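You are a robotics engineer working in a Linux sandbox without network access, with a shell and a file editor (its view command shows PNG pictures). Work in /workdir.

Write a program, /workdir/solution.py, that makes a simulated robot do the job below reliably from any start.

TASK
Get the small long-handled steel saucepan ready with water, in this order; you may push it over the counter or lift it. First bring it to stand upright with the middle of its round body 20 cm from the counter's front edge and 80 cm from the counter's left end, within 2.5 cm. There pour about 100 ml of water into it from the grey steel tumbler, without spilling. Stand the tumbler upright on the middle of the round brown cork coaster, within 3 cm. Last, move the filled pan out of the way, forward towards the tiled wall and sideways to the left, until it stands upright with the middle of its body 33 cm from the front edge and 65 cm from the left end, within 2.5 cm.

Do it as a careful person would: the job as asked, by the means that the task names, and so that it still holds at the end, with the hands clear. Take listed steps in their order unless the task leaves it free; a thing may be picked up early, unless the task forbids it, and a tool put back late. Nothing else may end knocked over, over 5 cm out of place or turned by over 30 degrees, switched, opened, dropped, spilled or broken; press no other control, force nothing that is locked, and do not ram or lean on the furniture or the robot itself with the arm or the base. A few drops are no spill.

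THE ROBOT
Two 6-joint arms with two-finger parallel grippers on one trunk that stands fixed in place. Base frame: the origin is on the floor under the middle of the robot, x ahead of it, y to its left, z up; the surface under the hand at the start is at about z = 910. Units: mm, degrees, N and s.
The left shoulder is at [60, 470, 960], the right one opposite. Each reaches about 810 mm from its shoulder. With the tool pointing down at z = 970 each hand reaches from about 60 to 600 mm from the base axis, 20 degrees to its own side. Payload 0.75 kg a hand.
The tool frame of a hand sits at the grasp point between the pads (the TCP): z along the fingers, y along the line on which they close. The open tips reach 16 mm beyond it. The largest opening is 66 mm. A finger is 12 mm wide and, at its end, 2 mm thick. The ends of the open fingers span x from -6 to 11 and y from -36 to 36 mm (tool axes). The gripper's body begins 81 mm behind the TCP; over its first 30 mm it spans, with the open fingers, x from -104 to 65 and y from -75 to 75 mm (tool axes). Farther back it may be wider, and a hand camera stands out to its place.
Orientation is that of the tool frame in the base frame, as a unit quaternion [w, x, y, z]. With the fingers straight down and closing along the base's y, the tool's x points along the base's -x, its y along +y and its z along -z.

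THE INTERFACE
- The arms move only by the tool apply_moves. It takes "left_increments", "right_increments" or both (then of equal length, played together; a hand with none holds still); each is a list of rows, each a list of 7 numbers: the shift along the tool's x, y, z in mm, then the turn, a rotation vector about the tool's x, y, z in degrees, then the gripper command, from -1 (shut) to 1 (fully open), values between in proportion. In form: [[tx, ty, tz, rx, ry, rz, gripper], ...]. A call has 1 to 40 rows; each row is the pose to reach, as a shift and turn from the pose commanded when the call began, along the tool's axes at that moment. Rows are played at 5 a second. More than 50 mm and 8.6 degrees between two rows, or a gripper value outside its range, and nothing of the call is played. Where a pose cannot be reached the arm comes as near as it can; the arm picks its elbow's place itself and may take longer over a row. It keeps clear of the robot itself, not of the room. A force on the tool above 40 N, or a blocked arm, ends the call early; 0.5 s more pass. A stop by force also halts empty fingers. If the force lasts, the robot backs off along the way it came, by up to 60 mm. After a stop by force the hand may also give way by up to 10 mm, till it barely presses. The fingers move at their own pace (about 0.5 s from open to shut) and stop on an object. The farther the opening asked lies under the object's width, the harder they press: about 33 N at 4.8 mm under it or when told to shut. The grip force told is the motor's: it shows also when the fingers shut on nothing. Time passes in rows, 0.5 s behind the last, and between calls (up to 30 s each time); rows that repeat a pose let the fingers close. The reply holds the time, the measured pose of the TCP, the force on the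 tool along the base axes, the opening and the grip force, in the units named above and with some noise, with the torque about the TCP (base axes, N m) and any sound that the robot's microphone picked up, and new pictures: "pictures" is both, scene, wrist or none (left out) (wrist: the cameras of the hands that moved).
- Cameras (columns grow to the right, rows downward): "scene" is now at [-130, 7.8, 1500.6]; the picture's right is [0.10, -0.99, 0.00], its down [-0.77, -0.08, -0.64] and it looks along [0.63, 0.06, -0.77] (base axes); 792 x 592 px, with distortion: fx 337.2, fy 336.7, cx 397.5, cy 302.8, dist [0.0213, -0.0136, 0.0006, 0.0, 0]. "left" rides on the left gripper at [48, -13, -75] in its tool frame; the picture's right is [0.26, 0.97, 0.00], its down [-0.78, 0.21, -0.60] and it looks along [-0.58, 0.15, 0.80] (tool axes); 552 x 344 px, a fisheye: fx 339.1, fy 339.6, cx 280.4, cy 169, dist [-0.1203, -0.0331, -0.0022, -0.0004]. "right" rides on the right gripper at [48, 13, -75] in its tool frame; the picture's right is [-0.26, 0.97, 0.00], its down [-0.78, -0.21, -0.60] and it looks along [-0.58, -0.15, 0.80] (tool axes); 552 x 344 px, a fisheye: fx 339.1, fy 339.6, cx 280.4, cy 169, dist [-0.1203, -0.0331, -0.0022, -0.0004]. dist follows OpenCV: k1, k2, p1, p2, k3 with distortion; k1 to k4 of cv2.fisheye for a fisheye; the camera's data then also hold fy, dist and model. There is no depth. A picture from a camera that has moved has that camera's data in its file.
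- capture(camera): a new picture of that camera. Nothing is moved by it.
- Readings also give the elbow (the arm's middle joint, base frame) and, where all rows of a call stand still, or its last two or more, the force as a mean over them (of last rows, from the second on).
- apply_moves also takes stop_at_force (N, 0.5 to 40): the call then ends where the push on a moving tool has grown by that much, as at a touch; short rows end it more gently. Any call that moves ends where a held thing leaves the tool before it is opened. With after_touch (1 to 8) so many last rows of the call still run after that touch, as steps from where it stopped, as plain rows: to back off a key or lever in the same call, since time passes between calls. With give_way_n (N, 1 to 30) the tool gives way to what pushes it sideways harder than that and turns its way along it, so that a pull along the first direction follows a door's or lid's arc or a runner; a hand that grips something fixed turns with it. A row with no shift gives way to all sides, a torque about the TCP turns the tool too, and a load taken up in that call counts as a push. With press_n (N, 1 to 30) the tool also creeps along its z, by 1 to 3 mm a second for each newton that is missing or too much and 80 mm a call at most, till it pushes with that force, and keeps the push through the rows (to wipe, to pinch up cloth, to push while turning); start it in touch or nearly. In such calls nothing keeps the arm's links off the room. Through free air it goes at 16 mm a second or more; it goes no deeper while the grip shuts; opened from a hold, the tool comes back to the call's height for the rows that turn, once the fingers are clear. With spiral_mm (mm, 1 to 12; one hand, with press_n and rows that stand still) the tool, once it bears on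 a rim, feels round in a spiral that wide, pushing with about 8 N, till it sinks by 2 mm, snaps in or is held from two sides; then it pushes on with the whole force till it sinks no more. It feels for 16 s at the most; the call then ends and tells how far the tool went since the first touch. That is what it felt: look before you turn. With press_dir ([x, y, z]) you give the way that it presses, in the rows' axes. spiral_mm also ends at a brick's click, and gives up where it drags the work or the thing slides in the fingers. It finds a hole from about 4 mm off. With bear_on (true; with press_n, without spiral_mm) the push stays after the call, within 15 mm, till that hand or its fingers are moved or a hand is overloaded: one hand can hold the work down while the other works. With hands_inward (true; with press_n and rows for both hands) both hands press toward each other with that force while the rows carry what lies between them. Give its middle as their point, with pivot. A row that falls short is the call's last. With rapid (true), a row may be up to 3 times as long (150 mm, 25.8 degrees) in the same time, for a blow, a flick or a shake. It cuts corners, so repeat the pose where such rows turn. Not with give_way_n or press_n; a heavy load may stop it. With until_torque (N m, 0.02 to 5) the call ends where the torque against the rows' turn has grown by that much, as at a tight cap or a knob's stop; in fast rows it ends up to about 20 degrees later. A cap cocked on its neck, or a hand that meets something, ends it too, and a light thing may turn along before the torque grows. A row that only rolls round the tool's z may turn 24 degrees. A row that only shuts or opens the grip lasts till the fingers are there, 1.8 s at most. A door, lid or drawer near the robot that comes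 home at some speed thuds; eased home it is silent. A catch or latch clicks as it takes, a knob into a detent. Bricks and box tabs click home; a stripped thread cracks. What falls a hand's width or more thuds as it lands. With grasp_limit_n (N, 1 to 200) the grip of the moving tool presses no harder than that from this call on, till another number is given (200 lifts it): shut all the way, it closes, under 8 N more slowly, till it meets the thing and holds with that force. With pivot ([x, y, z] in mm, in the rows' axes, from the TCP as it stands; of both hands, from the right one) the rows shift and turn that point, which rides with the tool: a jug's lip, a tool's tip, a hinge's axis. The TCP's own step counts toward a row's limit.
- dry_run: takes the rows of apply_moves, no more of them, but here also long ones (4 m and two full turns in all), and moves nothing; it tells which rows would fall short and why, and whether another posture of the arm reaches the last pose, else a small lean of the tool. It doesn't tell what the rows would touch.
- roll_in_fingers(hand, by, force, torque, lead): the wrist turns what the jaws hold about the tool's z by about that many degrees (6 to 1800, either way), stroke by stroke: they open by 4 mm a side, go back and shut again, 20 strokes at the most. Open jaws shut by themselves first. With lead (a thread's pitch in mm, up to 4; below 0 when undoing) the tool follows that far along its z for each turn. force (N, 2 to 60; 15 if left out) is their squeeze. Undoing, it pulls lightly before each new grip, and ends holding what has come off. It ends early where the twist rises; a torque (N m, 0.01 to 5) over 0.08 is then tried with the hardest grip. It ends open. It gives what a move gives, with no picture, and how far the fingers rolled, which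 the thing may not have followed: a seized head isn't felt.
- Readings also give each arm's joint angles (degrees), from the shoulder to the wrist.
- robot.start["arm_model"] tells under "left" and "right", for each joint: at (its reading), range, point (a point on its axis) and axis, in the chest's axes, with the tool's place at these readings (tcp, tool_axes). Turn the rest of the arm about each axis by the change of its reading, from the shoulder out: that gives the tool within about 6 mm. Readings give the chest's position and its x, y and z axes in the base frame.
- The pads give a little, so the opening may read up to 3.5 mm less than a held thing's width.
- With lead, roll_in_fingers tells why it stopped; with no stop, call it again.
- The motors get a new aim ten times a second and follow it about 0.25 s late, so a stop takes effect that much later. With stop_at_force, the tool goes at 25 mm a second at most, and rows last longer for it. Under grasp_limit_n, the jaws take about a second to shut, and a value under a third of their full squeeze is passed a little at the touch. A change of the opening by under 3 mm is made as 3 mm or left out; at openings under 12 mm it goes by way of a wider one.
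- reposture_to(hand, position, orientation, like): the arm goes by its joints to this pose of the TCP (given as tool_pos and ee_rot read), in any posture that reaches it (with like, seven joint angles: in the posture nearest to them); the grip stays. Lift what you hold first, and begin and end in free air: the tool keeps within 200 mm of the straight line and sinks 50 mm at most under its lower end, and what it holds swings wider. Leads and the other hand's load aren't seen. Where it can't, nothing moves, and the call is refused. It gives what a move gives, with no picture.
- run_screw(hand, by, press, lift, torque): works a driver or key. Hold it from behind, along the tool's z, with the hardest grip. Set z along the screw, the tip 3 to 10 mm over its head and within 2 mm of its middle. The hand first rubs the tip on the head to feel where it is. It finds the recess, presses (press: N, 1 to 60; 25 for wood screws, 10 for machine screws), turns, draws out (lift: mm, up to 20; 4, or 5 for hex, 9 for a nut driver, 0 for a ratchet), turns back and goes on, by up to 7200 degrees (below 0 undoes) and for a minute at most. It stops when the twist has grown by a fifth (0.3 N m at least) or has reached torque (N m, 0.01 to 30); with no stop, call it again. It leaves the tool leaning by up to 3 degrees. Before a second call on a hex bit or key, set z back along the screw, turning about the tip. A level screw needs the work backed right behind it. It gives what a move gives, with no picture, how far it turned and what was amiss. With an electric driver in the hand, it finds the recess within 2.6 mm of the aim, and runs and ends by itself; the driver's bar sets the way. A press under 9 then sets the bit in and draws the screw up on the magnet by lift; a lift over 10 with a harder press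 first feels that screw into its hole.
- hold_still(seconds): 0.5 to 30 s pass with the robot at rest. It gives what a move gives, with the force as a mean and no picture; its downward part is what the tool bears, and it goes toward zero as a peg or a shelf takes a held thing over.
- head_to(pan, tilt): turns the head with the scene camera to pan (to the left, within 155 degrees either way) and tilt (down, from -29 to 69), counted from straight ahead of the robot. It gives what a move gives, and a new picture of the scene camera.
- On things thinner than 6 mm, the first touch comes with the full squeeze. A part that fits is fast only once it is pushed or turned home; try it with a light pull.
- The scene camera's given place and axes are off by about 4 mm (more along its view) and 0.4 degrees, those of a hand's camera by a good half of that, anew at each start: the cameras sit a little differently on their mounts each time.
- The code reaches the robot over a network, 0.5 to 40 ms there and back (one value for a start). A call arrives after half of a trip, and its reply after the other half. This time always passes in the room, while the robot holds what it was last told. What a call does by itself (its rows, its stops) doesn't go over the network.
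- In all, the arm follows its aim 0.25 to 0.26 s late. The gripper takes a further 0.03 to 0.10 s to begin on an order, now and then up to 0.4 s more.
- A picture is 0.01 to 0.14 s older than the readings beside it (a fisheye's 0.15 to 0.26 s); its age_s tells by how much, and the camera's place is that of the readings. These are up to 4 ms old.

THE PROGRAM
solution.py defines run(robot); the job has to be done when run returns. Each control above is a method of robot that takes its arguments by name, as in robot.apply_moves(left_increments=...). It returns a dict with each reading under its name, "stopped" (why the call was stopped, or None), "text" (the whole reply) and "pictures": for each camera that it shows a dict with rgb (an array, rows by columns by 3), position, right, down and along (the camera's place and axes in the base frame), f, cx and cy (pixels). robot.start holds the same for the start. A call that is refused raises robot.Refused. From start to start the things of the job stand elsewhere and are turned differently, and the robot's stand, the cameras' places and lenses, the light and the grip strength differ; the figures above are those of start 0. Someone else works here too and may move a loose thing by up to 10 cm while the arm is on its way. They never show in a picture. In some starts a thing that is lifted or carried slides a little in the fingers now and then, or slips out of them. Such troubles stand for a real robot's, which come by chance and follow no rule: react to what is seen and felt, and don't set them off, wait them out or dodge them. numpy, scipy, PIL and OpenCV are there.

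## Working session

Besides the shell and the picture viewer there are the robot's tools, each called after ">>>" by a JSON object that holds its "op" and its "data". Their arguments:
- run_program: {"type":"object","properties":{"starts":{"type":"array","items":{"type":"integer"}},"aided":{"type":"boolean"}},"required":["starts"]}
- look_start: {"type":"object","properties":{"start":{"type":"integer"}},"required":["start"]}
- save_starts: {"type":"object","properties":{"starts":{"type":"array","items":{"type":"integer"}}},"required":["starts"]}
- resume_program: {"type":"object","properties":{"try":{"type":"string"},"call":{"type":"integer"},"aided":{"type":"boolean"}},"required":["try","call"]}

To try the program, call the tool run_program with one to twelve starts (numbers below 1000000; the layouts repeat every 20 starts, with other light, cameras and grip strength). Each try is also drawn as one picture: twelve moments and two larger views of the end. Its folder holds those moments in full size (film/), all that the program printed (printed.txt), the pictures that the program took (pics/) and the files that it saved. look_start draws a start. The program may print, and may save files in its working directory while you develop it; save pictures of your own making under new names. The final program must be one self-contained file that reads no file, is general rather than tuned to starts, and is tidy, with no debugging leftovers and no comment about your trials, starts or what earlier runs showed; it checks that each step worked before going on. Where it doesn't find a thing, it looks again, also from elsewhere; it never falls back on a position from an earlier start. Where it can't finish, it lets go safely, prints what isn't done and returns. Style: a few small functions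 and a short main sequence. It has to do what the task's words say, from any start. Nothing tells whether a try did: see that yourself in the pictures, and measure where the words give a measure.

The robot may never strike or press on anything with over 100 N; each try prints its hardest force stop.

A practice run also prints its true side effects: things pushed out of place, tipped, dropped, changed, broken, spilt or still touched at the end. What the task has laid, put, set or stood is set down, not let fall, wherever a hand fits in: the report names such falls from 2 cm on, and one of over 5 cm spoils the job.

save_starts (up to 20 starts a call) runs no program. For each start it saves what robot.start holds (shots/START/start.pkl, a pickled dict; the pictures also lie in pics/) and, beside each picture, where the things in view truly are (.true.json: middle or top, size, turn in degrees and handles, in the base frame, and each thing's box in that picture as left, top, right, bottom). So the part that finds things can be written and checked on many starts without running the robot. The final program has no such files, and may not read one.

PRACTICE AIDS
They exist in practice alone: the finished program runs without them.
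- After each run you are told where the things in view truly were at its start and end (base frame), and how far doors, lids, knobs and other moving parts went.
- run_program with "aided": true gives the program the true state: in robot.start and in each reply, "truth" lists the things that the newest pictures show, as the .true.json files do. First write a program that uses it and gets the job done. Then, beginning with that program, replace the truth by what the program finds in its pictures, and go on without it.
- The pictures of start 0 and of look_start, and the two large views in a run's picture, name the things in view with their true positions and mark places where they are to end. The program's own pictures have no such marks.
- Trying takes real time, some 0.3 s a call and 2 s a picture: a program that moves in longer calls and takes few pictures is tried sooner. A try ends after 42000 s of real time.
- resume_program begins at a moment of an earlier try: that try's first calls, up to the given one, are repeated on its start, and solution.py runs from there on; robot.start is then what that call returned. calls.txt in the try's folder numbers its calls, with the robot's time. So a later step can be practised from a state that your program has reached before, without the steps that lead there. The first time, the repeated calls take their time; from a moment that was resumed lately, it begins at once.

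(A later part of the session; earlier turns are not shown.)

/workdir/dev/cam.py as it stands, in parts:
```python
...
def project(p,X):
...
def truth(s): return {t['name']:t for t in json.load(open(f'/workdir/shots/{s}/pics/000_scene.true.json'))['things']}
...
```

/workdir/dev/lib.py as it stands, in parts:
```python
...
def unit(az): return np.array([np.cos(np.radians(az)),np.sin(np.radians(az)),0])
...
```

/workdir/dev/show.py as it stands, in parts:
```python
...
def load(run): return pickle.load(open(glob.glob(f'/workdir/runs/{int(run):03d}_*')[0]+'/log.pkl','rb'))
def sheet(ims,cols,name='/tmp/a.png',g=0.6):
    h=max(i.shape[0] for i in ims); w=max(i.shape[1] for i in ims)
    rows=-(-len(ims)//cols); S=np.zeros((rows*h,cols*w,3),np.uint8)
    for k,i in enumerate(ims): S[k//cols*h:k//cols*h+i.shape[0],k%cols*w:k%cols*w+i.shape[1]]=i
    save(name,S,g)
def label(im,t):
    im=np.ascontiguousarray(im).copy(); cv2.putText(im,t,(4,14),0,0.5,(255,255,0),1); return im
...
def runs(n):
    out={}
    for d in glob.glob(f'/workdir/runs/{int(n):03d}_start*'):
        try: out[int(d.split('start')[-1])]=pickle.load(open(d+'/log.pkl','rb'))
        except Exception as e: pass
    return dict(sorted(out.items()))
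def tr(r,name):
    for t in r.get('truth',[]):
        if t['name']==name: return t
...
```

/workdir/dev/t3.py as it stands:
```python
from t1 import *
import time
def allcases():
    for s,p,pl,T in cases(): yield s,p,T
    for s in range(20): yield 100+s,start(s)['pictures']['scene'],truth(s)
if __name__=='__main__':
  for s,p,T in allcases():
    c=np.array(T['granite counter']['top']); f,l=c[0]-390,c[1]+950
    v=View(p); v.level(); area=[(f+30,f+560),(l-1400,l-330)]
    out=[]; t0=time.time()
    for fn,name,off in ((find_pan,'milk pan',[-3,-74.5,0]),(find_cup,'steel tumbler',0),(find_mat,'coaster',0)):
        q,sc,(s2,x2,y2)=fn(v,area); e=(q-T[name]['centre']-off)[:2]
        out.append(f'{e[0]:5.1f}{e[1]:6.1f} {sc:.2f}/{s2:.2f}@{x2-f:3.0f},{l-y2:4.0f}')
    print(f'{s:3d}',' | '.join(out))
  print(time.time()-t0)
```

```bash
cd /workdir; cat dev/e5.py; cat dev/show.py; cat dev/cam.py; cat dev/t4.py
```

```text
def run(robot):
    import builtins
    pr=builtins.print
    f=open('out.txt','w'); globals()['print']=lambda *a: pr(*a,file=f)
    try: go(robot)
    finally: dump(); f.close()
def go(robot):
    log('start',robot.start)
    R=Arm(robot,'right'); L=Arm(robot,'left')
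    r=robot.head_to(pan=12,tilt=42)
    T=np.array(tr(robot.start,'steel tumbler')['centre']); T[2]=910
    P,_,_=pan_true(r); P[2]=910
    r=L.move(P-unit(L.az(P))*95+Z*130,aim(L.az(P),80),tag='l0',pictures='both')
    r=L.move(P-unit(L.az(P))*110+Z*125,aim(L.az(P),80),tag='l0',pictures='both')
    P,_,_=pan_true(r); P[2]=910
    la=L.az(P)
    def gauge(k):
        L.move(P-unit(la)*80+Z*140,aim(la,82),tag='near%d'%k,hold=4,pictures='both')
        L.move(P-unit(la)*170+Z*160,aim(la,72),tag='far%d'%k,hold=4,pictures='wrist')
    gauge(0)
    az=R.az(T); d=unit(az)
    R.move(T-d*25+Z*160,aim(az,88),tag='top',pictures='both')
    r=R.move(T-d*110+Z*90,aim(az,30),tag='p30',pictures='both')
    T=np.array(tr(r,'steel tumbler')['centre']); T[2]=910; print(T)
    az=R.az(T); d=unit(az); T0=T.copy(); T=T-unit(az+90)*2
    r=R.move(T-d*70+Z*50,aim(az,26),tag='pre',v=15)
    r=settle(R,T-d*70+Z*44,aim(az,26),n=3,pictures='both'); print(tr(r,'steel tumbler'))
    r=R.move(R.cp+d*35,v=10,tag='in1',pictures='both'); print(tr(r,'steel tumbler'))
    r=R.move(R.cp+(T+Z*44+d*3-R.p),v=10,tag='in2',pictures='both'); print(tr(r,'steel tumbler'))
    r=R.setgrip(-1,n=5,pictures='both'); print(tr(r,'steel tumbler'))
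    home=R.cp.copy(),R.cr
    r=R.move(R.cp+Z*130,v=8,tag='lift',pictures='both'); print(tr(r,'steel tumbler'))
    s=unit(R.az(P)+90)
    lip=P-s*15
    pos,ori,t=pour_pose(R,lip-s*90+Z*200,-5,p=26,q=15); wait=pos,ori
    r=R.move(pos,ori,v=20,w=3,tag='wait',pictures='both'); print(t,tr(r,'steel tumbler'))
    for k,roll in enumerate([-58,-68,-76,-84]):
        pos,ori,t=pour_pose(R,lip+Z*190,-30,p=26,q=12)
        r=R.move(pos,ori,v=20,w=4,tag='over')
        pos,ori,t=pour_pose(R,lip+Z*140,roll,p=26,q=12)
        r=R.move(pos,ori,v=10,w=1.5,hold=12,tag='pour%d'%(k+1),pictures='both'); print(t,tr(r,'steel tumbler'))
        log('lpour%d'%(k+1),robot.capture(camera='left'))
        pos,ori,t=pour_pose(R,lip+Z*190,-30,p=26,q=12)
        r=R.move(pos,ori,v=15,w=4,tag='back')
        R.move(*wait,v=20,w=4,tag='wait')
        gauge(k+1)
    R.move(home[0]+Z*130,home[1],v=20,w=3)
    R.move(home[0]+Z*3,home[1],v=8,w=3,tag='down',pictures='both')
    R.setgrip(1,pictures='both')
    R.move(R.cp-d*80,v=10,tag='out',pictures='both')
    R.move(T-d*110+Z*110,aim(az,45),v=15,tag='p45')
    R.move(T-d*25+Z*160,aim(az,88),tag='top_after',pictures='both')
import sys,pickle,glob,numpy as np,cv2
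from cam import *
def load(run): return pickle.load(open(glob.glob(f'/workdir/runs/{int(run):03d}_*')[0]+'/log.pkl','rb'))
def sheet(ims,cols,name='/tmp/a.png',g=0.6):
    h=max(i.shape[0] for i in ims); w=max(i.shape[1] for i in ims)
    rows=-(-len(ims)//cols); S=np.zeros((rows*h,cols*w,3),np.uint8)
    for k,i in enumerate(ims): S[k//cols*h:k//cols*h+i.shape[0],k%cols*w:k%cols*w+i.shape[1]]=i
    save(name,S,g)
def label(im,t):
    im=np.ascontiguousarray(im).copy(); cv2.putText(im,t,(4,14),0,0.5,(255,255,0),1); return im
def circ(c,r,n=60):
    a=np.linspace(0,2*np.pi,n,endpoint=False); return np.array(c,float)+r*np.c_[np.cos(a),np.sin(a),0*a]
def dots(im,uv,col=(255,0,0)):
    for u,v in uv:
        if 0<=round(u)<im.shape[1] and 0<=round(v)<im.shape[0]: im[int(round(v)),int(round(u))]=col
def runs(n):
    out={}
    for d in glob.glob(f'/workdir/runs/{int(n):03d}_start*'):
        try: out[int(d.split('start')[-1])]=pickle.load(open(d+'/log.pkl','rb'))
        except Exception as e: pass
    return dict(sorted(out.items()))
def tr(r,name):
    for t in r.get('truth',[]):
        if t['name']==name: return t
np.set_printoptions(precision=1,suppress=True,linewidth=200)
import numpy as np, cv2, pickle, json
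def axes(p): return np.array([p['right'],p['down'],p['along']],float)
def project(p,X):
    X=np.asarray(X,float); c=(X-p['position'])@axes(p).T
    k=p['dist']
    if p['model']=='fisheye':
        r=np.hypot(c[...,0],c[...,1])+1e-9; t=np.arctan2(r,c[...,2])
        s=t*(1+k[0]*t**2+k[1]*t**4+k[2]*t**6+k[3]*t**8)/r
        x,y=c[...,0]*s,c[...,1]*s
    else:
        a,b=c[...,0]/c[...,2],c[...,1]/c[...,2]; r2=a*a+b*b
        s=1+k[0]*r2+k[1]*r2**2+k[4]*r2**3
        x=a*s+2*k[2]*a*b+k[3]*(r2+2*a*a); y=b*s+k[2]*(r2+2*b*b)+2*k[3]*a*b
    return np.stack([p['f']*x+p['cx'],p['fy']*y+p['cy']],-1)
def rays(p,uv):
    uv=np.asarray(uv,float).reshape(-1,1,2)
    K=np.array([[p['f'],0,p['cx']],[0,p['fy'],p['cy']],[0,0,1]])
    d=np.array(p['dist'],float)
    n=(cv2.fisheye.undistortPoints(uv,K,d) if p['model']=='fisheye' else cv2.undistortPoints(uv,K,d)).reshape(-1,2)
    r=np.c_[n,np.ones(len(n))]@axes(p)
    return r/np.linalg.norm(r,axis=1)[:,None]
def onplane(p,uv,z):
    r=rays(p,uv); return p['position']+r*((z-p['position'][2])/r[:,2])[:,None]
def start(s): return pickle.load(open(f'/workdir/shots/{s}/start.pkl','rb'))
def truth(s): return {t['name']:t for t in json.load(open(f'/workdir/shots/{s}/pics/000_scene.true.json'))['things']}
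def topview(p,z,x0,x1,y0,y1,res=2.):
    xs=np.arange(x1,x0,-res); ys=np.arange(y1,y0,-res)
    G=np.stack([*np.meshgrid(xs,ys,indexing='ij'),np.full((len(xs),len(ys)),z)],-1)
    uv=project(p,G).astype(np.float32)
    return cv2.remap(p['rgb'],uv[...,0],uv[...,1],cv2.INTER_CUBIC),xs,ys
def save(name,im,g=0.6):
    cv2.imwrite(name,(255*(im[...,::-1]/255.)**g).astype(np.uint8))
from t3 import *
import itertools
def level(self,minlen,shift,widths,power):
        ends = cv2.createLineSegmentDetector().detect(self.grey.astype(np.uint8))[0].reshape(-1, 2, 2)+shift
        length = np.linalg.norm(ends[:, 0] - ends[:, 1], axis=1)
        ends, length = ends[length > minlen], length[length > minlen]
        a, b = self.rays(ends[:, 0]), self.rays(ends[:, 1])
        normal = np.cross(a, b)
        normal /= np.linalg.norm(normal, axis=1, keepdims=True)
        lever = np.sqrt(1.01 - ((a + b) / 2) ** 2)
        turn, each = Rotation.identity(), np.arange(len(a))
        for width in widths:
            n = turn.apply(normal)
            axis = (np.abs(n) / lever).argmin(1)
            miss = (n / lever)[each, axis]
            slope = np.cross(n, np.eye(3)[axis]) / lever[each, axis, None]
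            weighted = slope.T * length ** power / (1 + (miss / width) ** 2) ** 2
            turn = Rotation.from_rotvec(-np.linalg.solve(weighted @ slope + 100 * np.eye(3), weighted @ miss)) * turn
        self.axes = turn.apply(self.axes)
        return turn
def find_back(view,front,left):
    xs=np.arange(front+650,front+950,2.)
    return step_place(view.sample(grid(xs,np.arange(left-500,left-20,5),TOP)),xs)
if __name__=='__main__':
  C=list(cases())
  for minlen,power,wl in [(15,1.5,.005),(30,2,.005),(45,2,.005),(30,2,.003),(30,3,.005),(15,2.5,.008)]:
    D=[];M=[];E=[]
    for s,p,pl,T in C:
        c=np.array(T['granite counter']['top']); f,l=c[0]-390,c[1]+950
        rr=[];e=[]
        for pic in (p,pl):
            v=View(pic); A=v.axes.copy(); t=level(v,minlen,0,(0.02,.015,.01,.007,wl,wl,wl,wl),power).as_rotvec(degrees=True); rr.append(A@t)
            ff=find_front(v)[0]; ll=find_left(v,ff)[0]; b=find_back(v,ff,ll)[0]
            q=find_cup(v,[(f+30,f+560),(l-1400,l-330)])[0]-T['steel tumbler']['centre']
            e+=[ff-f,ll-l,b-ff,q[0]]
        D.append(rr[0]-rr[1]); M.append(rr[0]); E.append(e)
    print(minlen,power,wl,'diff',np.round(100*np.mean(D,0)),np.round(100*np.std(D,0)),'mean',np.round(100*np.mean(M,0)),'E',np.mean(E,0),np.std(E,0))
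```

```bash
cd /workdir/dev; cat > /tmp/v.py <<'E'
import sys; sys.path.insert(0,'/workdir/dev')
from show import *
L=load(7)
print([t for t,r in L])
ims=[]
for t,r in L:
    if t.startswith('near') or t.startswith('far'):
        if 'pictures' in r and 'left' in r['pictures']:
            ims.append(label(r['pictures']['left']['rgb'],t))
sheet(ims,2)
E
python /tmp/v.py
```

```text
['start', 'l0', 'l0', 'near0', 'far0', 'top', 'p30', 'pre', 'settle', 'settle', 'settle', 'in1', 'in2', 'grip', 'lift', 'wait', 'over', 'pour1', 'pour1', 'lpour1', 'back', 'wait', 'near1', 'far1', 'over', 'pour2', 'pour2', 'lpour2', 'back', 'wait', 'near2', 'far2', 'over', 'pour3', 'pour3', 'lpour3', 'back', 'wait', 'near3', 'far3', 'over', 'pour4', 'pour4', 'lpour4', 'back', 'wait', 'near4', 'far4', '', 'down', 'grip', 'out', 'p45', 'top_after']
```

View /tmp/a.png

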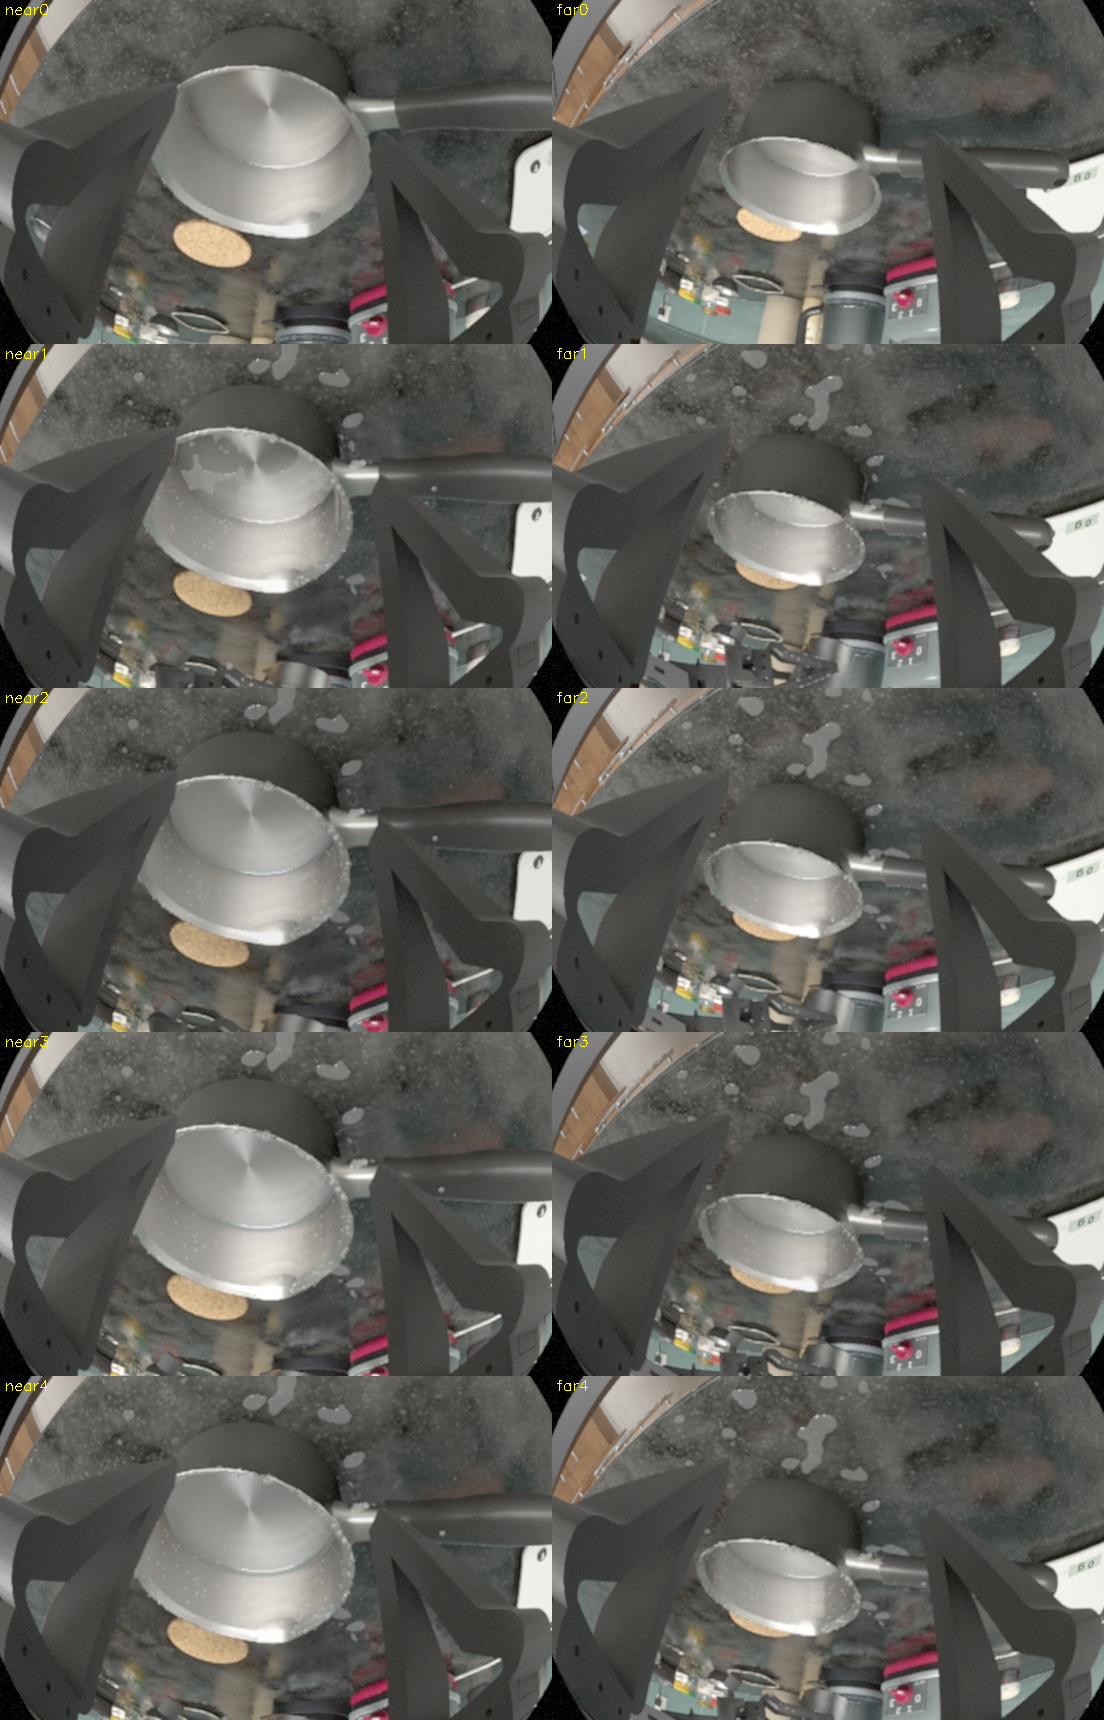

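```bash
cd /workdir/runs/007_start0; ls; ls film; cat printed.txt | head; cut -c1-330 out.txt | sed -n 14,60p
```

```text
calls.txt
film
film.png
log.pkl
out.txt
pics
printed.txt
solution.py
00_0s.png
01_5s.png
02_18s.png
03_28s.png
04_41s.png
05_60s.png
06_81s.png
07_103s.png
08_121s.png
09_148s.png
10_162s.png
11_171s.png
{'name': 'steel tumbler', 'centre': [436.0, -160.0, 957.0], 'size': [76.0, 74.0, 93.0], 'yaw': -61.0, 'tilt': 0, 'foot_top_z': [910.0, 1003.0]}
in2        t=27.5 r p=[ 440.5 -159.8  954.1] err=[-1.  -2.8 -1.8] rerr=[-0.4  0.2  0.2] q=[38.8, 7.1, 0.0, 127.2, -3.1, -18.5, 2.5] F=[-9.3, -8.7, 1.2] T=[0.18, -0.24, 0.02] op=65.9 gf=0.1 stop=None
{'name': 'steel tumbler', 'centre': [444.0, -158.0, 957.0], 'size': [76.0, 74.0, 93.0], 'yaw': -74.0, 'tilt': 0, 'foot_top_z': [910.0, 1003.0]}
grip       t=29.2 r p=[ 440.6 -159.4  953.8] err=[-0.9 -2.4 -2.1] rerr=[-0.4  0.2  0.2] q=[38.8, 7.2, 0.0, 127.1, -2.9, -18.6, 2.3] F=[-5.6, -6.4, 3.5] T=[-0.17, 0.1, 0.08] op=60.7 gf=33.1 stop=None
{'name': 'steel tumbler', 'centre': [445.0, -160.0, 957.0], 'size': [76.0, 74.0, 93.0], 'yaw': -75.0, 'tilt': 0, 'foot_top_z': [910.0, 1003.0]}
lift       t=35.2 r p=[ 441.1 -154.8 1063.3] err=[ -0.4   2.2 -22.6] rerr=[-2.   1.8  0.1] q=[39.6, -4.1, 0.0, 114.9, 0.8, 7.3, -1.0] F=[0.1, 1.6, -12.2] T=[0.16, -0.34, 0.01] op=60.7 gf=32.8 stop=None
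{'name': 'steel tumbler', 'centre': [445.0, -155.0, 1066.0], 'size': [76.0, 74.0, 93.0], 'yaw': -74.0, 'tilt': 1, 'foot_top_z': [1019.0, 1113.0]}
wait       t=40.5 r p=[ 573.3   91.6 1053.8] err=[  1.1  -0.8 -14.1] rerr=[-1.4  0.8 -0.4] q=[47.7, 50.5, 0.0, 38.3, -1.3, 17.8, -4.1] F=[-23.5, -27.3, -6.6] T=[0.31, -0.18, 0.02] op=60.7 gf=32.4 stop=None
11.951418016470425 {'name': 'steel tumbler', 'centre': [577.0, 92.0, 1058.0], 'size': [76.0, 74.0, 93.0], 'yaw': -65.0, 'tilt': 12, 'foot_top_z': [1005.0, 1112.0]}
over       t=42.2 r p=[ 551.   104.7 1025.9] err=[ 39.2  -8.5 -50.2] rerr=[ 4.3 13.9 -6.3] q=[49.5, 49.3, 0.0, 45.5, -0.8, 12.7, -15.2] F=[-22.8, -25.1, -4.8] T=[0.18, -0.34, 0.01] op=60.7 gf=32.4 stop=stopped in row 7 (right hand): the force on the tool passed its limit at 40 N (the readings are from after the stop); the comman
time_s: 42.2
left_tool_pos: [315.7, 240.8, 1066.4]
left_ee_rot: [0.144, 0.351, 0.923, -0.057]
left_wrist_force: [1.5, -2.5, 4.6]
left_torque: [0.35, 0.22, -0.02]
left_opening: 65.9
left_grasp_force: 0.0
left_joint angles: [41.8, -14.5, 0.0, 106.1, 0.2, 70.6, 0.0]
left_elbow: [46.8, 482.0, 1265.1]
right_tool_pos: [551.0, 104.7, 1025.9]
right_ee_rot: [0.567, -0.436, 0.678, 0.17]
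right_wrist_force: [-22.8, -25.1, -4.8]
right_torque: [0.18, -0.34, 0.01]
right_opening: 60.7
right_grasp_force: 32.4
right_joint angles: [49.5, 49.3, 0.0, 45.5, -0.8, 12.7, -15.2]
right_elbow: [232.9, -267.1, 1111.1]
right joints allow a turn about the tool's z of: [190.0, -160.0]
chest position: [-0.0, -0.3, 960.2]
chest axes: [[1.0, 0.0, -0.0001], [0.0, 1.0, 0.0], [0.0001, 0.0, 1.0]]
head pan, tilt: [11.9, 42.0]
stops so far: 1, the hardest at 40 N
stopped in row 7 (right hand): the force on the tool passed its limit at 40 N (the readings are from after the stop); the commanded pose is now the measured one
pour1      t=50.8 r p=[ 518.1  106.4 1030.7] err=[  2.8   2.3 -21.7] rerr=[-0.7  1.9 -0.8] q=[51.7, 43.1, 0.0, 58.4, -18.8, 2.5, -37.5] F=[8.9, 29.0, -3.9] T=[-0.3, 0.47, -0.3] op=60.7 gf=32.2 stop=None
pour1      t=54.3 r p=[ 517.3  106.9 1031.4] err=[  2.6   2.8 -21.3] rerr=[-0.7  1.5 -0.6] q=[51.8, 43.0, 0.0, 58.6, -18.2, 2.1, -39.0] F=[8.1, 21.0, -3.9] T=[-0.31, 0.26, -0.23] op=60.5 gf=32.3 stop=None
56.14985166842568 {'name': 'steel tumbler', 'centre': [518.0, 108.0, 1034.0], 'size': [76.0, 74.0, 93.0], 'yaw': -56.0, 'tilt': 55, 'foot_top_z': [966.0, 1102.0]}
back       t=57.4 r p=[ 516.2  112.4 1058.2] err=[  4.4  -0.8 -17.9] rerr=[-1.4  1.  -0.7] q=[52.1, 42.8, 0.0, 53.6, -4.2, 7.3, -25.8] F=[-6.9, -12.7, -7.5] T=[0.3, -0.17, 0.03] op=60.5 gf=32.6 stop=None
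wait       t=60.3 r p=[ 572.4   92.2 1068.7] err=[ 0.2 -0.2  0.8] rerr=[ 0.1  0.3 -0.3] q=[47.7, 50.0, 0.0, 37.5, -0.4, 17.7, -4.3] F=[-23.8, -27.5, -8.0] T=[0.38, -0.19, 0.01] op=60.5 gf=32.5 stop=None
near1      t=62.6 l p=[ 381.3  182.2 1048.7] err=[-0.1  0.3 -1.3] rerr=[-0.1  0.2  0.2] q=[41.7, 8.7, 0.0, 81.5, 0.2, 82.0, 0.0] F=[-9.9, 9.7, -6.4] T=[-0.32, -0.23, -0.04] op=65.9 gf=0.2 stop=None
far1       t=65.0 l p=[ 318.1  239.  1061.8] err=[ 3.7 -3.  -8.2] rerr=[0.7 1.3 0.2] q=[41.7, -13.2, 0.0, 105.5, 0.3, 71.0, -0.1] F=[10.3, -9.4, 5.1] T=[0.21, 0.29, 0.05] op=65.9 gf=0.1 stop=None
over       t=66.5 r p=[ 556.2  100.3 1039.6] err=[ 44.4 -12.9 -36.5] rerr=[ 7.3 15.7 -7.9] q=[49.1, 48.8, 0.0, 44.4, -2.1, 13.3, -10.6] F=[-21.9, -26.3, -5.6] T=[0.14, -0.37, 0.05] op=60.5 gf=32.3 stop=stopped in row 6 (right hand): the force on the tool passed its limit at 40 N (the readings are from after the stop); the comman
time_s: 66.5
left_tool_pos: [318.0, 239.2, 1061.8]
left_ee_rot: [0.135, 0.352, 0.925, -0.054]
left_wrist_force: [0.3, -1.0, 0.8]
left_torque: [0.22, 0.14, -0.01]
left_opening: 65.9
```

```bash
cd /workdir/dev; cat > /tmp/v.py <<'E'
import sys; sys.path.insert(0,'/workdir/dev')
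from show import *
L=load(7)
ims=[]
for t,r in L:
    if t.startswith('lpour'):
        ims.append(label(r['pictures']['left']['rgb'],t))
    if t.startswith('pour') and 'pictures' in r and 'scene' in r['pictures']:
        ims.append(label(cv2.resize(r['pictures']['scene']['rgb'][200:372,260:536],None,fx=2,fy=2),t))
    p=tr(r,'milk pan')
    if p: print(t,p['centre'],p['yaw'],p['tilt'])
sheet(ims,2)
E
python /tmp/v.py
```

```text
start [444.0, 203.0, 959.0] 90.0 0
l0 [444.0, 203.0, 959.0] 90.0 0
l0 [444.0, 203.0, 959.0] 90.0 0
near0 [444.0, 203.0, 959.0] 90.0 0
far0 [444.0, 203.0, 959.0] 90.0 0
top [444.0, 203.0, 959.0] 90.0 0
p30 [444.0, 203.0, 959.0] 90.0 0
pre [444.0, 203.0, 959.0] 90.0 0
settle [444.0, 203.0, 959.0] 90.0 0
settle [444.0, 203.0, 959.0] 90.0 0
settle [444.0, 203.0, 959.0] 90.0 0
in1 [444.0, 203.0, 959.0] 90.0 0
in2 [444.0, 203.0, 959.0] 90.0 0
grip [444.0, 203.0, 959.0] 90.0 0
lift [444.0, 203.0, 959.0] 90.0 0
wait [444.0, 203.0, 959.0] 90.0 0
over [444.0, 203.0, 959.0] 90.0 0
pour1 [452.0, 188.0, 959.0] 86.0 0
pour1 [452.0, 188.0, 959.0] 86.0 0
lpour1 [452.0, 188.0, 959.0] 86.0 0
back [452.0, 188.0, 959.0] 86.0 0
wait [452.0, 188.0, 959.0] 86.0 0
near1 [452.0, 188.0, 959.0] 86.0 0
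far1 [452.0, 188.0, 959.0] 86.0 0
over [452.0, 188.0, 959.0] 86.0 0
pour2 [453.0, 188.0, 959.0] 85.0 0
pour2 [453.0, 188.0, 959.0] 85.0 0
lpour2 [453.0, 188.0, 959.0] 85.0 0
back [453.0, 188.0, 959.0] 85.0 0
wait [453.0, 188.0, 959.0] 85.0 0
near2 [453.0, 188.0, 959.0] 85.0 0
far2 [453.0, 188.0, 959.0] 85.0 0
over [453.0, 188.0, 959.0] 85.0 0
pour3 [453.0, 188.0, 959.0] 85.0 0
pour3 [453.0, 188.0, 959.0] 85.0 0
lpour3 [453.0, 188.0, 959.0] 85.0 0
back [453.0, 188.0, 959.0] 85.0 0
wait [453.0, 188.0, 959.0] 85.0 0
near3 [453.0, 188.0, 959.0] 85.0 0
far3 [453.0, 188.0, 959.0] 85.0 0
over [453.0, 188.0, 959.0] 85.0 0
pour4 [453.0, 188.0, 959.0] 85.0 0
pour4 [453.0, 188.0, 959.0] 85.0 0
lpour4 [453.0, 188.0, 959.0] 85.0 0
back [453.0, 188.0, 959.0] 85.0 0
wait [453.0, 188.0, 959.0] 85.0 0
near4 [453.0, 188.0, 959.0] 85.0 0
far4 [453.0, 188.0, 959.0] 85.0 0
 [453.0, 188.0, 959.0] 85.0 0
down [453.0, 188.0, 959.0] 85.0 0
grip [453.0, 188.0, 959.0] 85.0 0
out [453.0, 188.0, 959.0] 85.0 0
p45 [453.0, 188.0, 959.0] 85.0 0
top_after [453.0, 188.0, 959.0] 85.0 0
```

View /tmp/a.png

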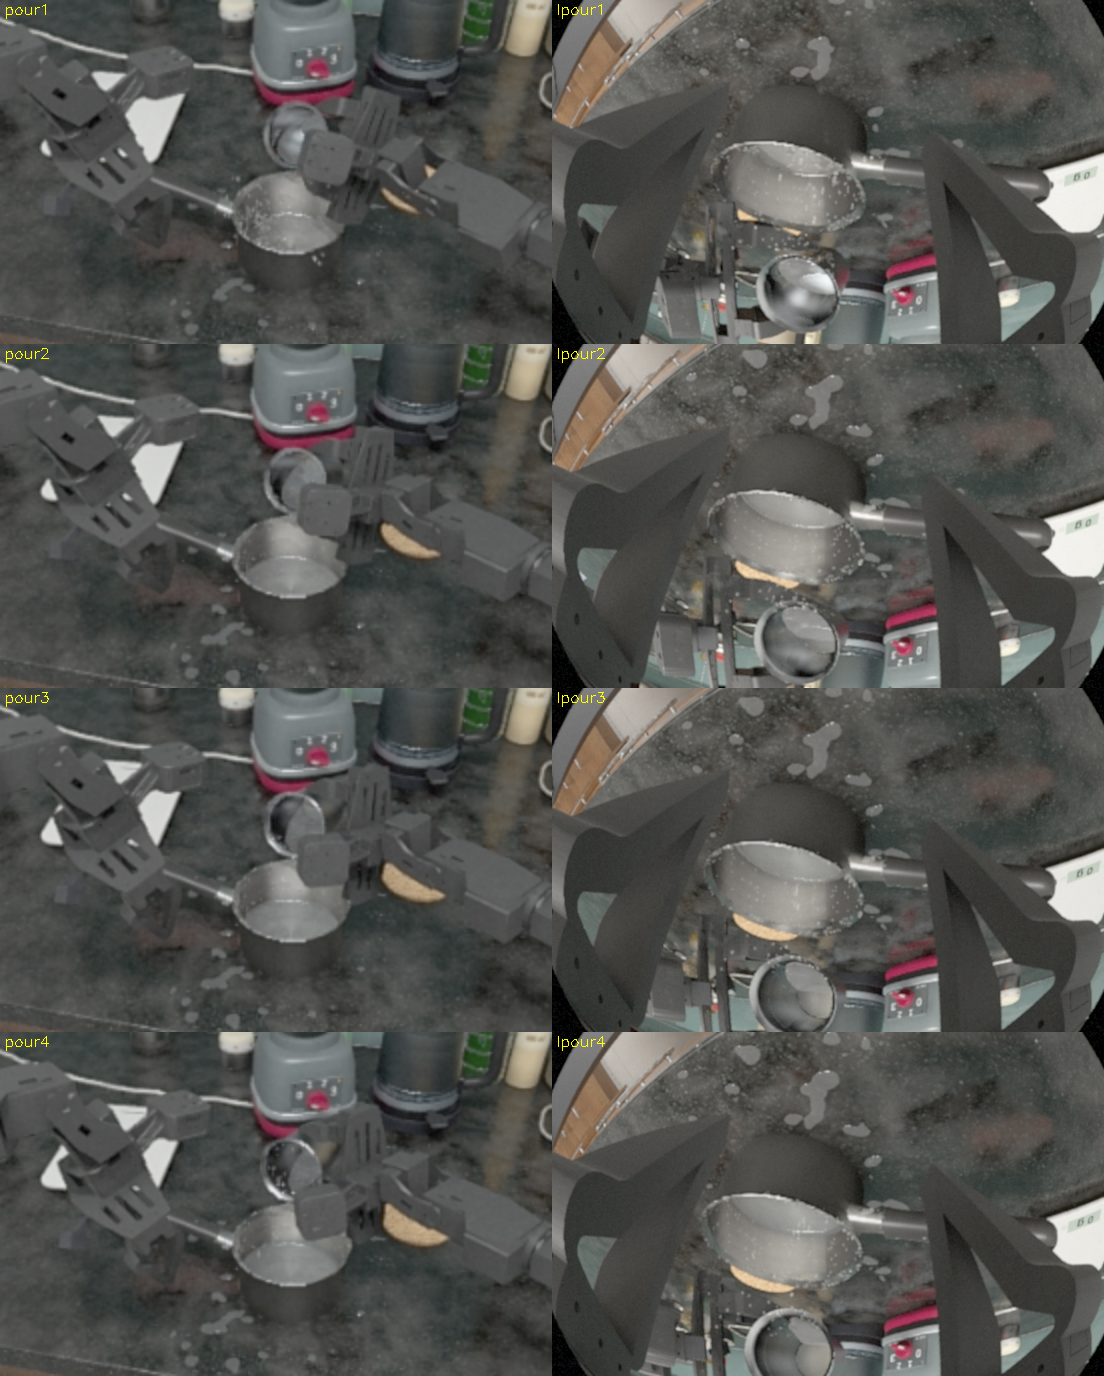

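```bash
cd /workdir/dev; cat > /tmp/v.py <<'E'
import sys; sys.path.insert(0,'/workdir/dev')
from show import *
L=load(7)
ims=[]
for t,r in L:
    if t in('near0','near2','near3','near4','far2','far4'):
        im=r['pictures']['left']['rgb']
        c=im[70:250,125:375] if t[0]=='n' else im[90:270,110:360]
        c=cv2.resize(c,None,fx=3,fy=3,interpolation=cv2.INTER_CUBIC).astype(float)
        c=((c-40)*1.6).clip(0,255).astype(np.uint8)
        ims.append(label(c,t))
sheet(ims,2,g=1)
E
python /tmp/v.py
```

```text
(no output)
```

View /tmp/a.png

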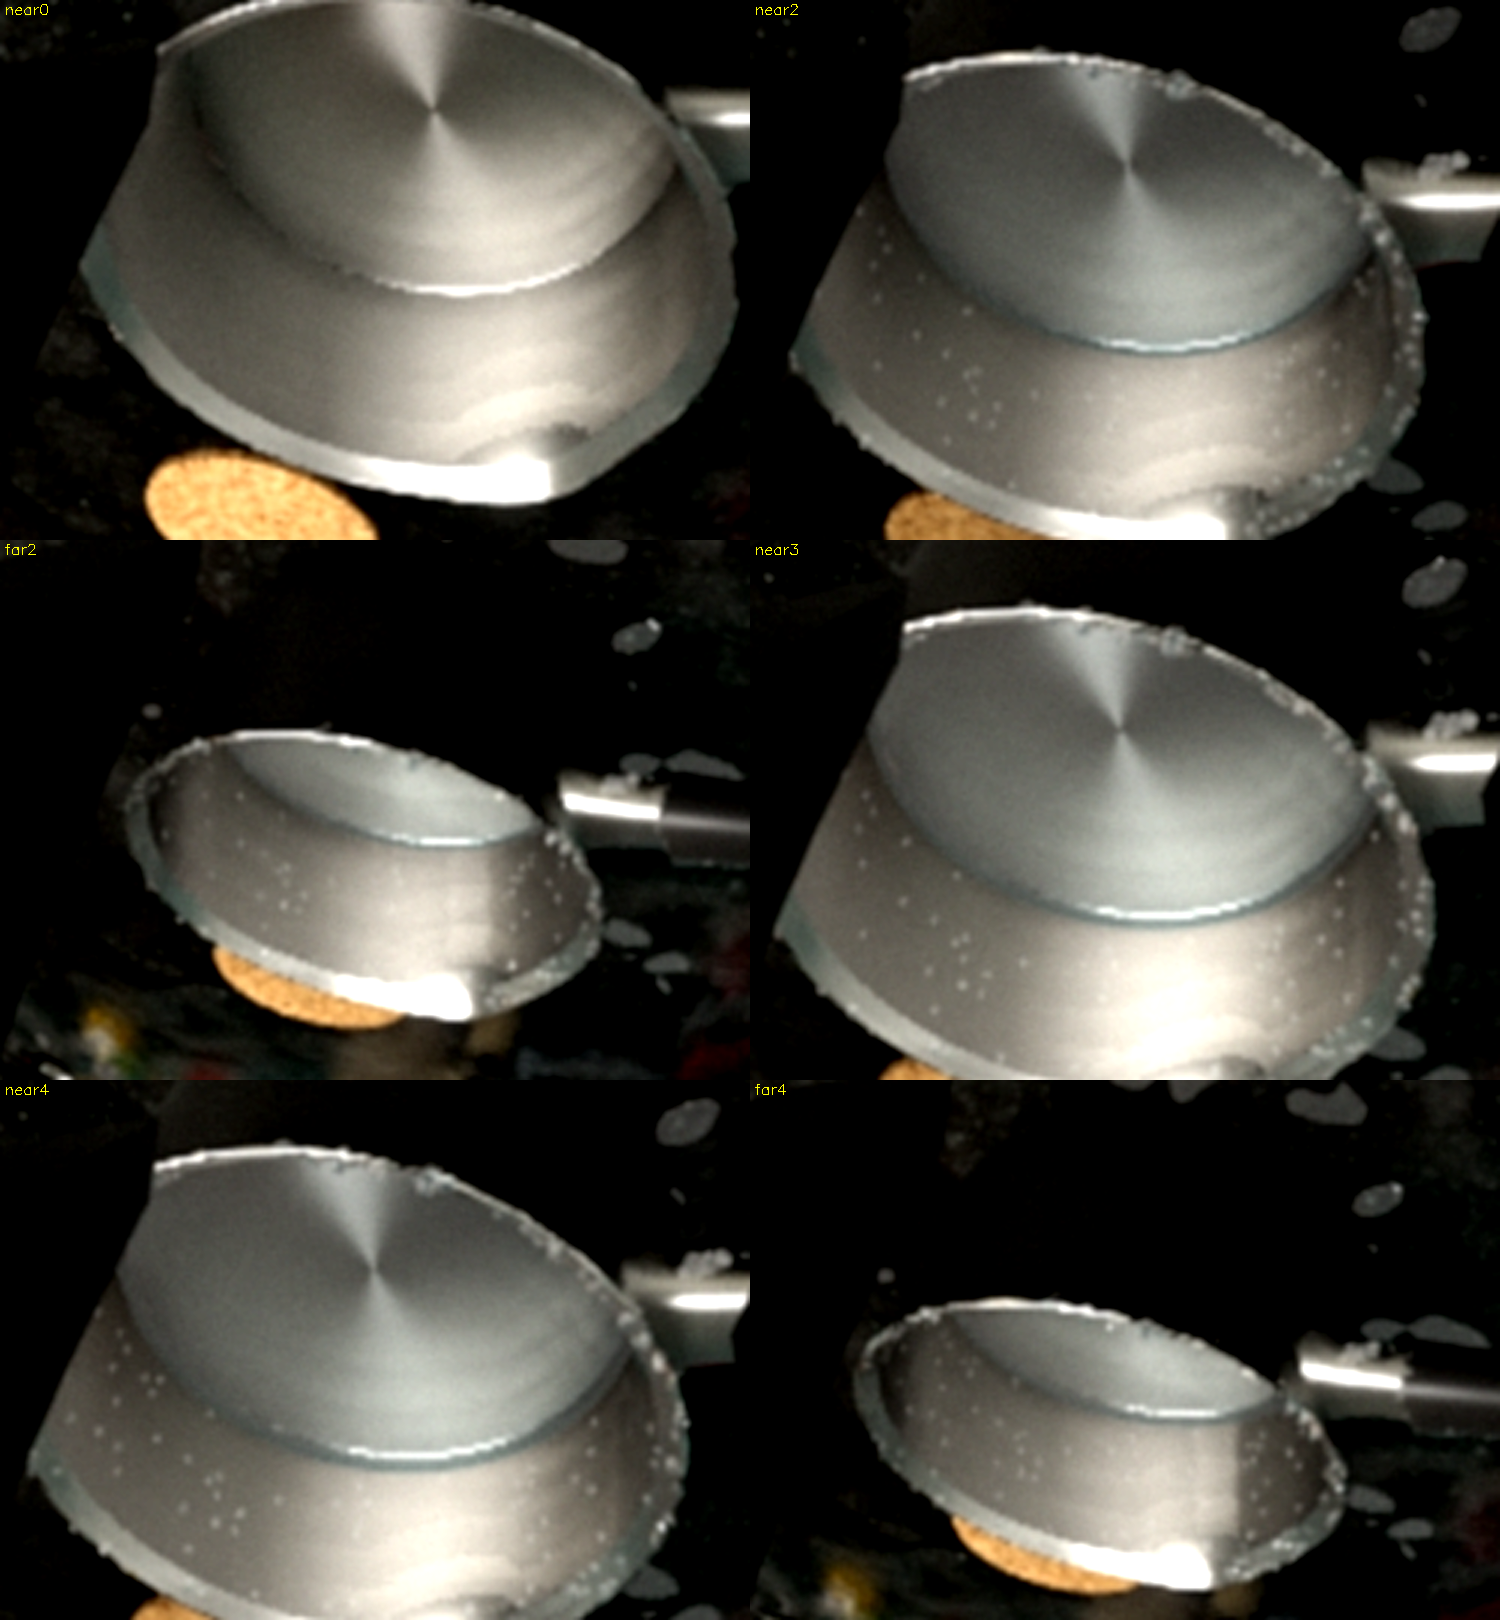

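```bash
cd /workdir/dev; cat > /tmp/v.py <<'E'
import sys; sys.path.insert(0,'/workdir/dev')
from show import *
ims=[]
def crop(p,c,half=80,s=2.2):
    u,v=project(p,np.array(c,float)); im=cv2.getRectSubPix(p['rgb'],(2*half,2*half),(float(u),float(v)))
    return cv2.resize(im,(360,360),interpolation=cv2.INTER_CUBIC)
L=load(7); last=None
for t,r in L:
    c=tr(r,'steel tumbler')
    if c: last=c
    if t.startswith('lpour'):
        ims.append(label(crop(r['pictures']['left'],np.array(last['centre'])+[-30,30,15],60),t))
for s,L in runs(6).items():
    for t,r in L:
        if t=='top1' and 'pictures' in r:
            c=tr(r,'steel tumbler')
            if c: ims.append(label(crop(r['pictures']['right'],np.array(c['centre'])+[0,0,40],115),f'{s} {t}'))
sheet(ims,4,g=0.8)
E
python /tmp/v.py
```

```text
(no output)
```

View /tmp/a.png

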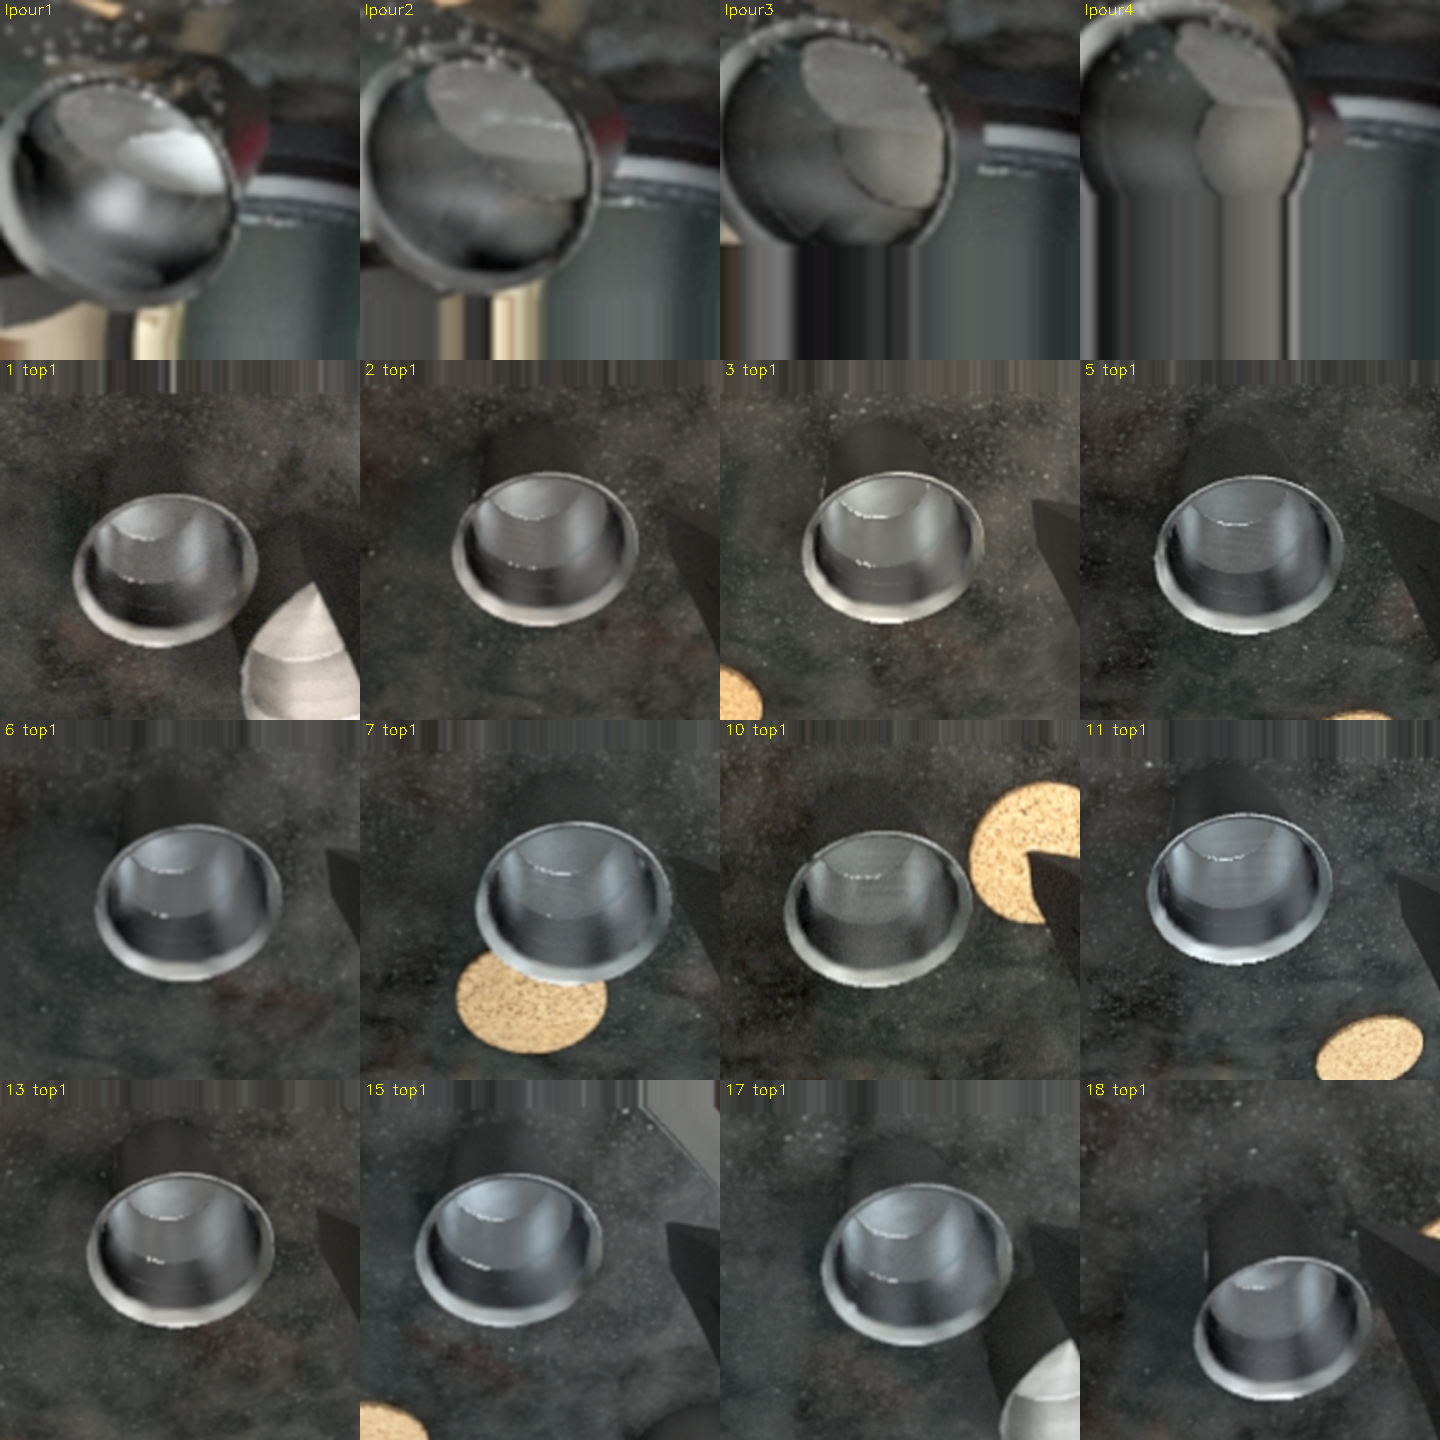

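```bash
cd /workdir/dev; cat > /tmp/v.py <<'E'
import sys; sys.path.insert(0,'/workdir/dev')
from show import *
from lib import unit
ims=[]
for s in range(20):
    T=truth(s)
    c=np.array(T['granite counter']['top']); f,l=c[0]-390,c[1]+950
    def g(n):
        return np.array(T[n]['centre'][:2]) if n in T else None
    names=[n for n in T if 'coaster' in n]
    P=g('milk pan'); 
    if P is not None: P=P-74.5*unit(90)[:2]-3*unit(0)[:2]
    C=g('steel tumbler'); M=g(names[0]) if names else None
    g1=np.array([f+200,l-800]); g2=np.array([f+330,l-650]); SR=np.array([60,-470]); SL=np.array([60,470])
    n=np.linalg.norm
    def seg(a,b,p):
        t=np.clip((p-a)@(b-a)/((b-a)@(b-a)),0,1); return n(a+t*(b-a)-p)
    o=lambda x: '   -' if x is None else '%4.0f'%x
    print(s,f,l,'pan',P,'cup',C,'mat',M,'| DR g1',o(n(g1-SR)),'cup',o(n(C-SR)),'mat',o(None if M is None else n(M-SR)),'| DL pan',o(None if P is None else n(P-SL)),'g1',o(n(g1-SL)),'g2',o(n(g2-SL)),'| path-cup',o(None if P is None else seg(P,g1,C)),'path-mat',o(None if P is None or M is None else seg(P,g1,M)),'p2-mat',o(None if M is None else seg(g1,g2,M)),'cup-mat',o(None if M is None else n(C-M)))
    im=np.zeros((330,400,3),np.uint8); k=0.36
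    px=lambda p:(int(200-p[1]*k),int(320-p[0]*k))
    cv2.line(im,px((f,600)),px((f,-600)),(120,120,120))
    for S in(SR,SL): cv2.circle(im,px(S),4,(255,255,255),-1)
    if P is not None: cv2.circle(im,px(P),int(70*k),(255,255,255),1); cv2.line(im,px(P+[0,70]),px(P+[0,218]),(255,255,255),3)
    cv2.circle(im,px(g1),int(70*k),(0,255,0),1);cv2.circle(im,px(g2),int(70*k),(0,160,160),1)
    cv2.circle(im,px(C),int(38*k),(80,160,255),-1)
    if M is not None: cv2.circle(im,px(M),int(50*k),(230,160,60),-1)
    for nme,t in T.items():
        if 'centre' in t and nme not in('milk pan','steel tumbler')+tuple(names) and t['centre'][2]>905 and max(t['size'][:2])<400 and t['centre'][0]<900:
            cv2.polylines(im,[np.int32([px(np.array(t['centre'][:2])+a*t['size'][0]/2*unit(t['yaw'])[:2]+b*t['size'][1]/2*unit(t['yaw']+90)[:2]) for a,b in((1,1),(1,-1),(-1,-1),(-1,1))])],True,(255,80,80))
    ims.append(label(im,str(s)))
sheet(ims,4,g=1)
E
python /tmp/v.py
```

```text
0 280.0 850.0 pan [441.  128.5] cup [ 436. -160.] mat [595. -35.] | DR g1  668 cup  487 mat  690 | DL pan  512 g1  594 g2  613 | path-cup  215 path-mat  143 p2-mat  143 cup-mat  202
1 230.0 900.0 pan [368.  127.5] cup [393. -10.] mat [ 579. -166.] | DR g1  680 cup  568 mat  601 | DL pan  461 g1  523 g2  546 | path-cup  116 path-mat  305 p2-mat  305 cup-mat  243
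2 230.0 800.0 pan [369.  217.5] cup [ 358. -249.] mat [ 640. -165.] | DR g1  598 cup  371 mat  655 | DL pan  399 g1  598 g2  594 | path-cup  259 path-mat  267 p2-mat  267 cup-mat  294Traceback (most recent call last):
  File "/tmp/v.py", line 29, in <module>
    if 'centre' in t and nme not in('milk pan','steel tumbler')+tuple(names) and t['centre'][2]>905 and max(t['size'][:2])<400 and t['centre'][0]<900:
                                                                                                            ~^^^^^^^^
KeyError: 'size'
```

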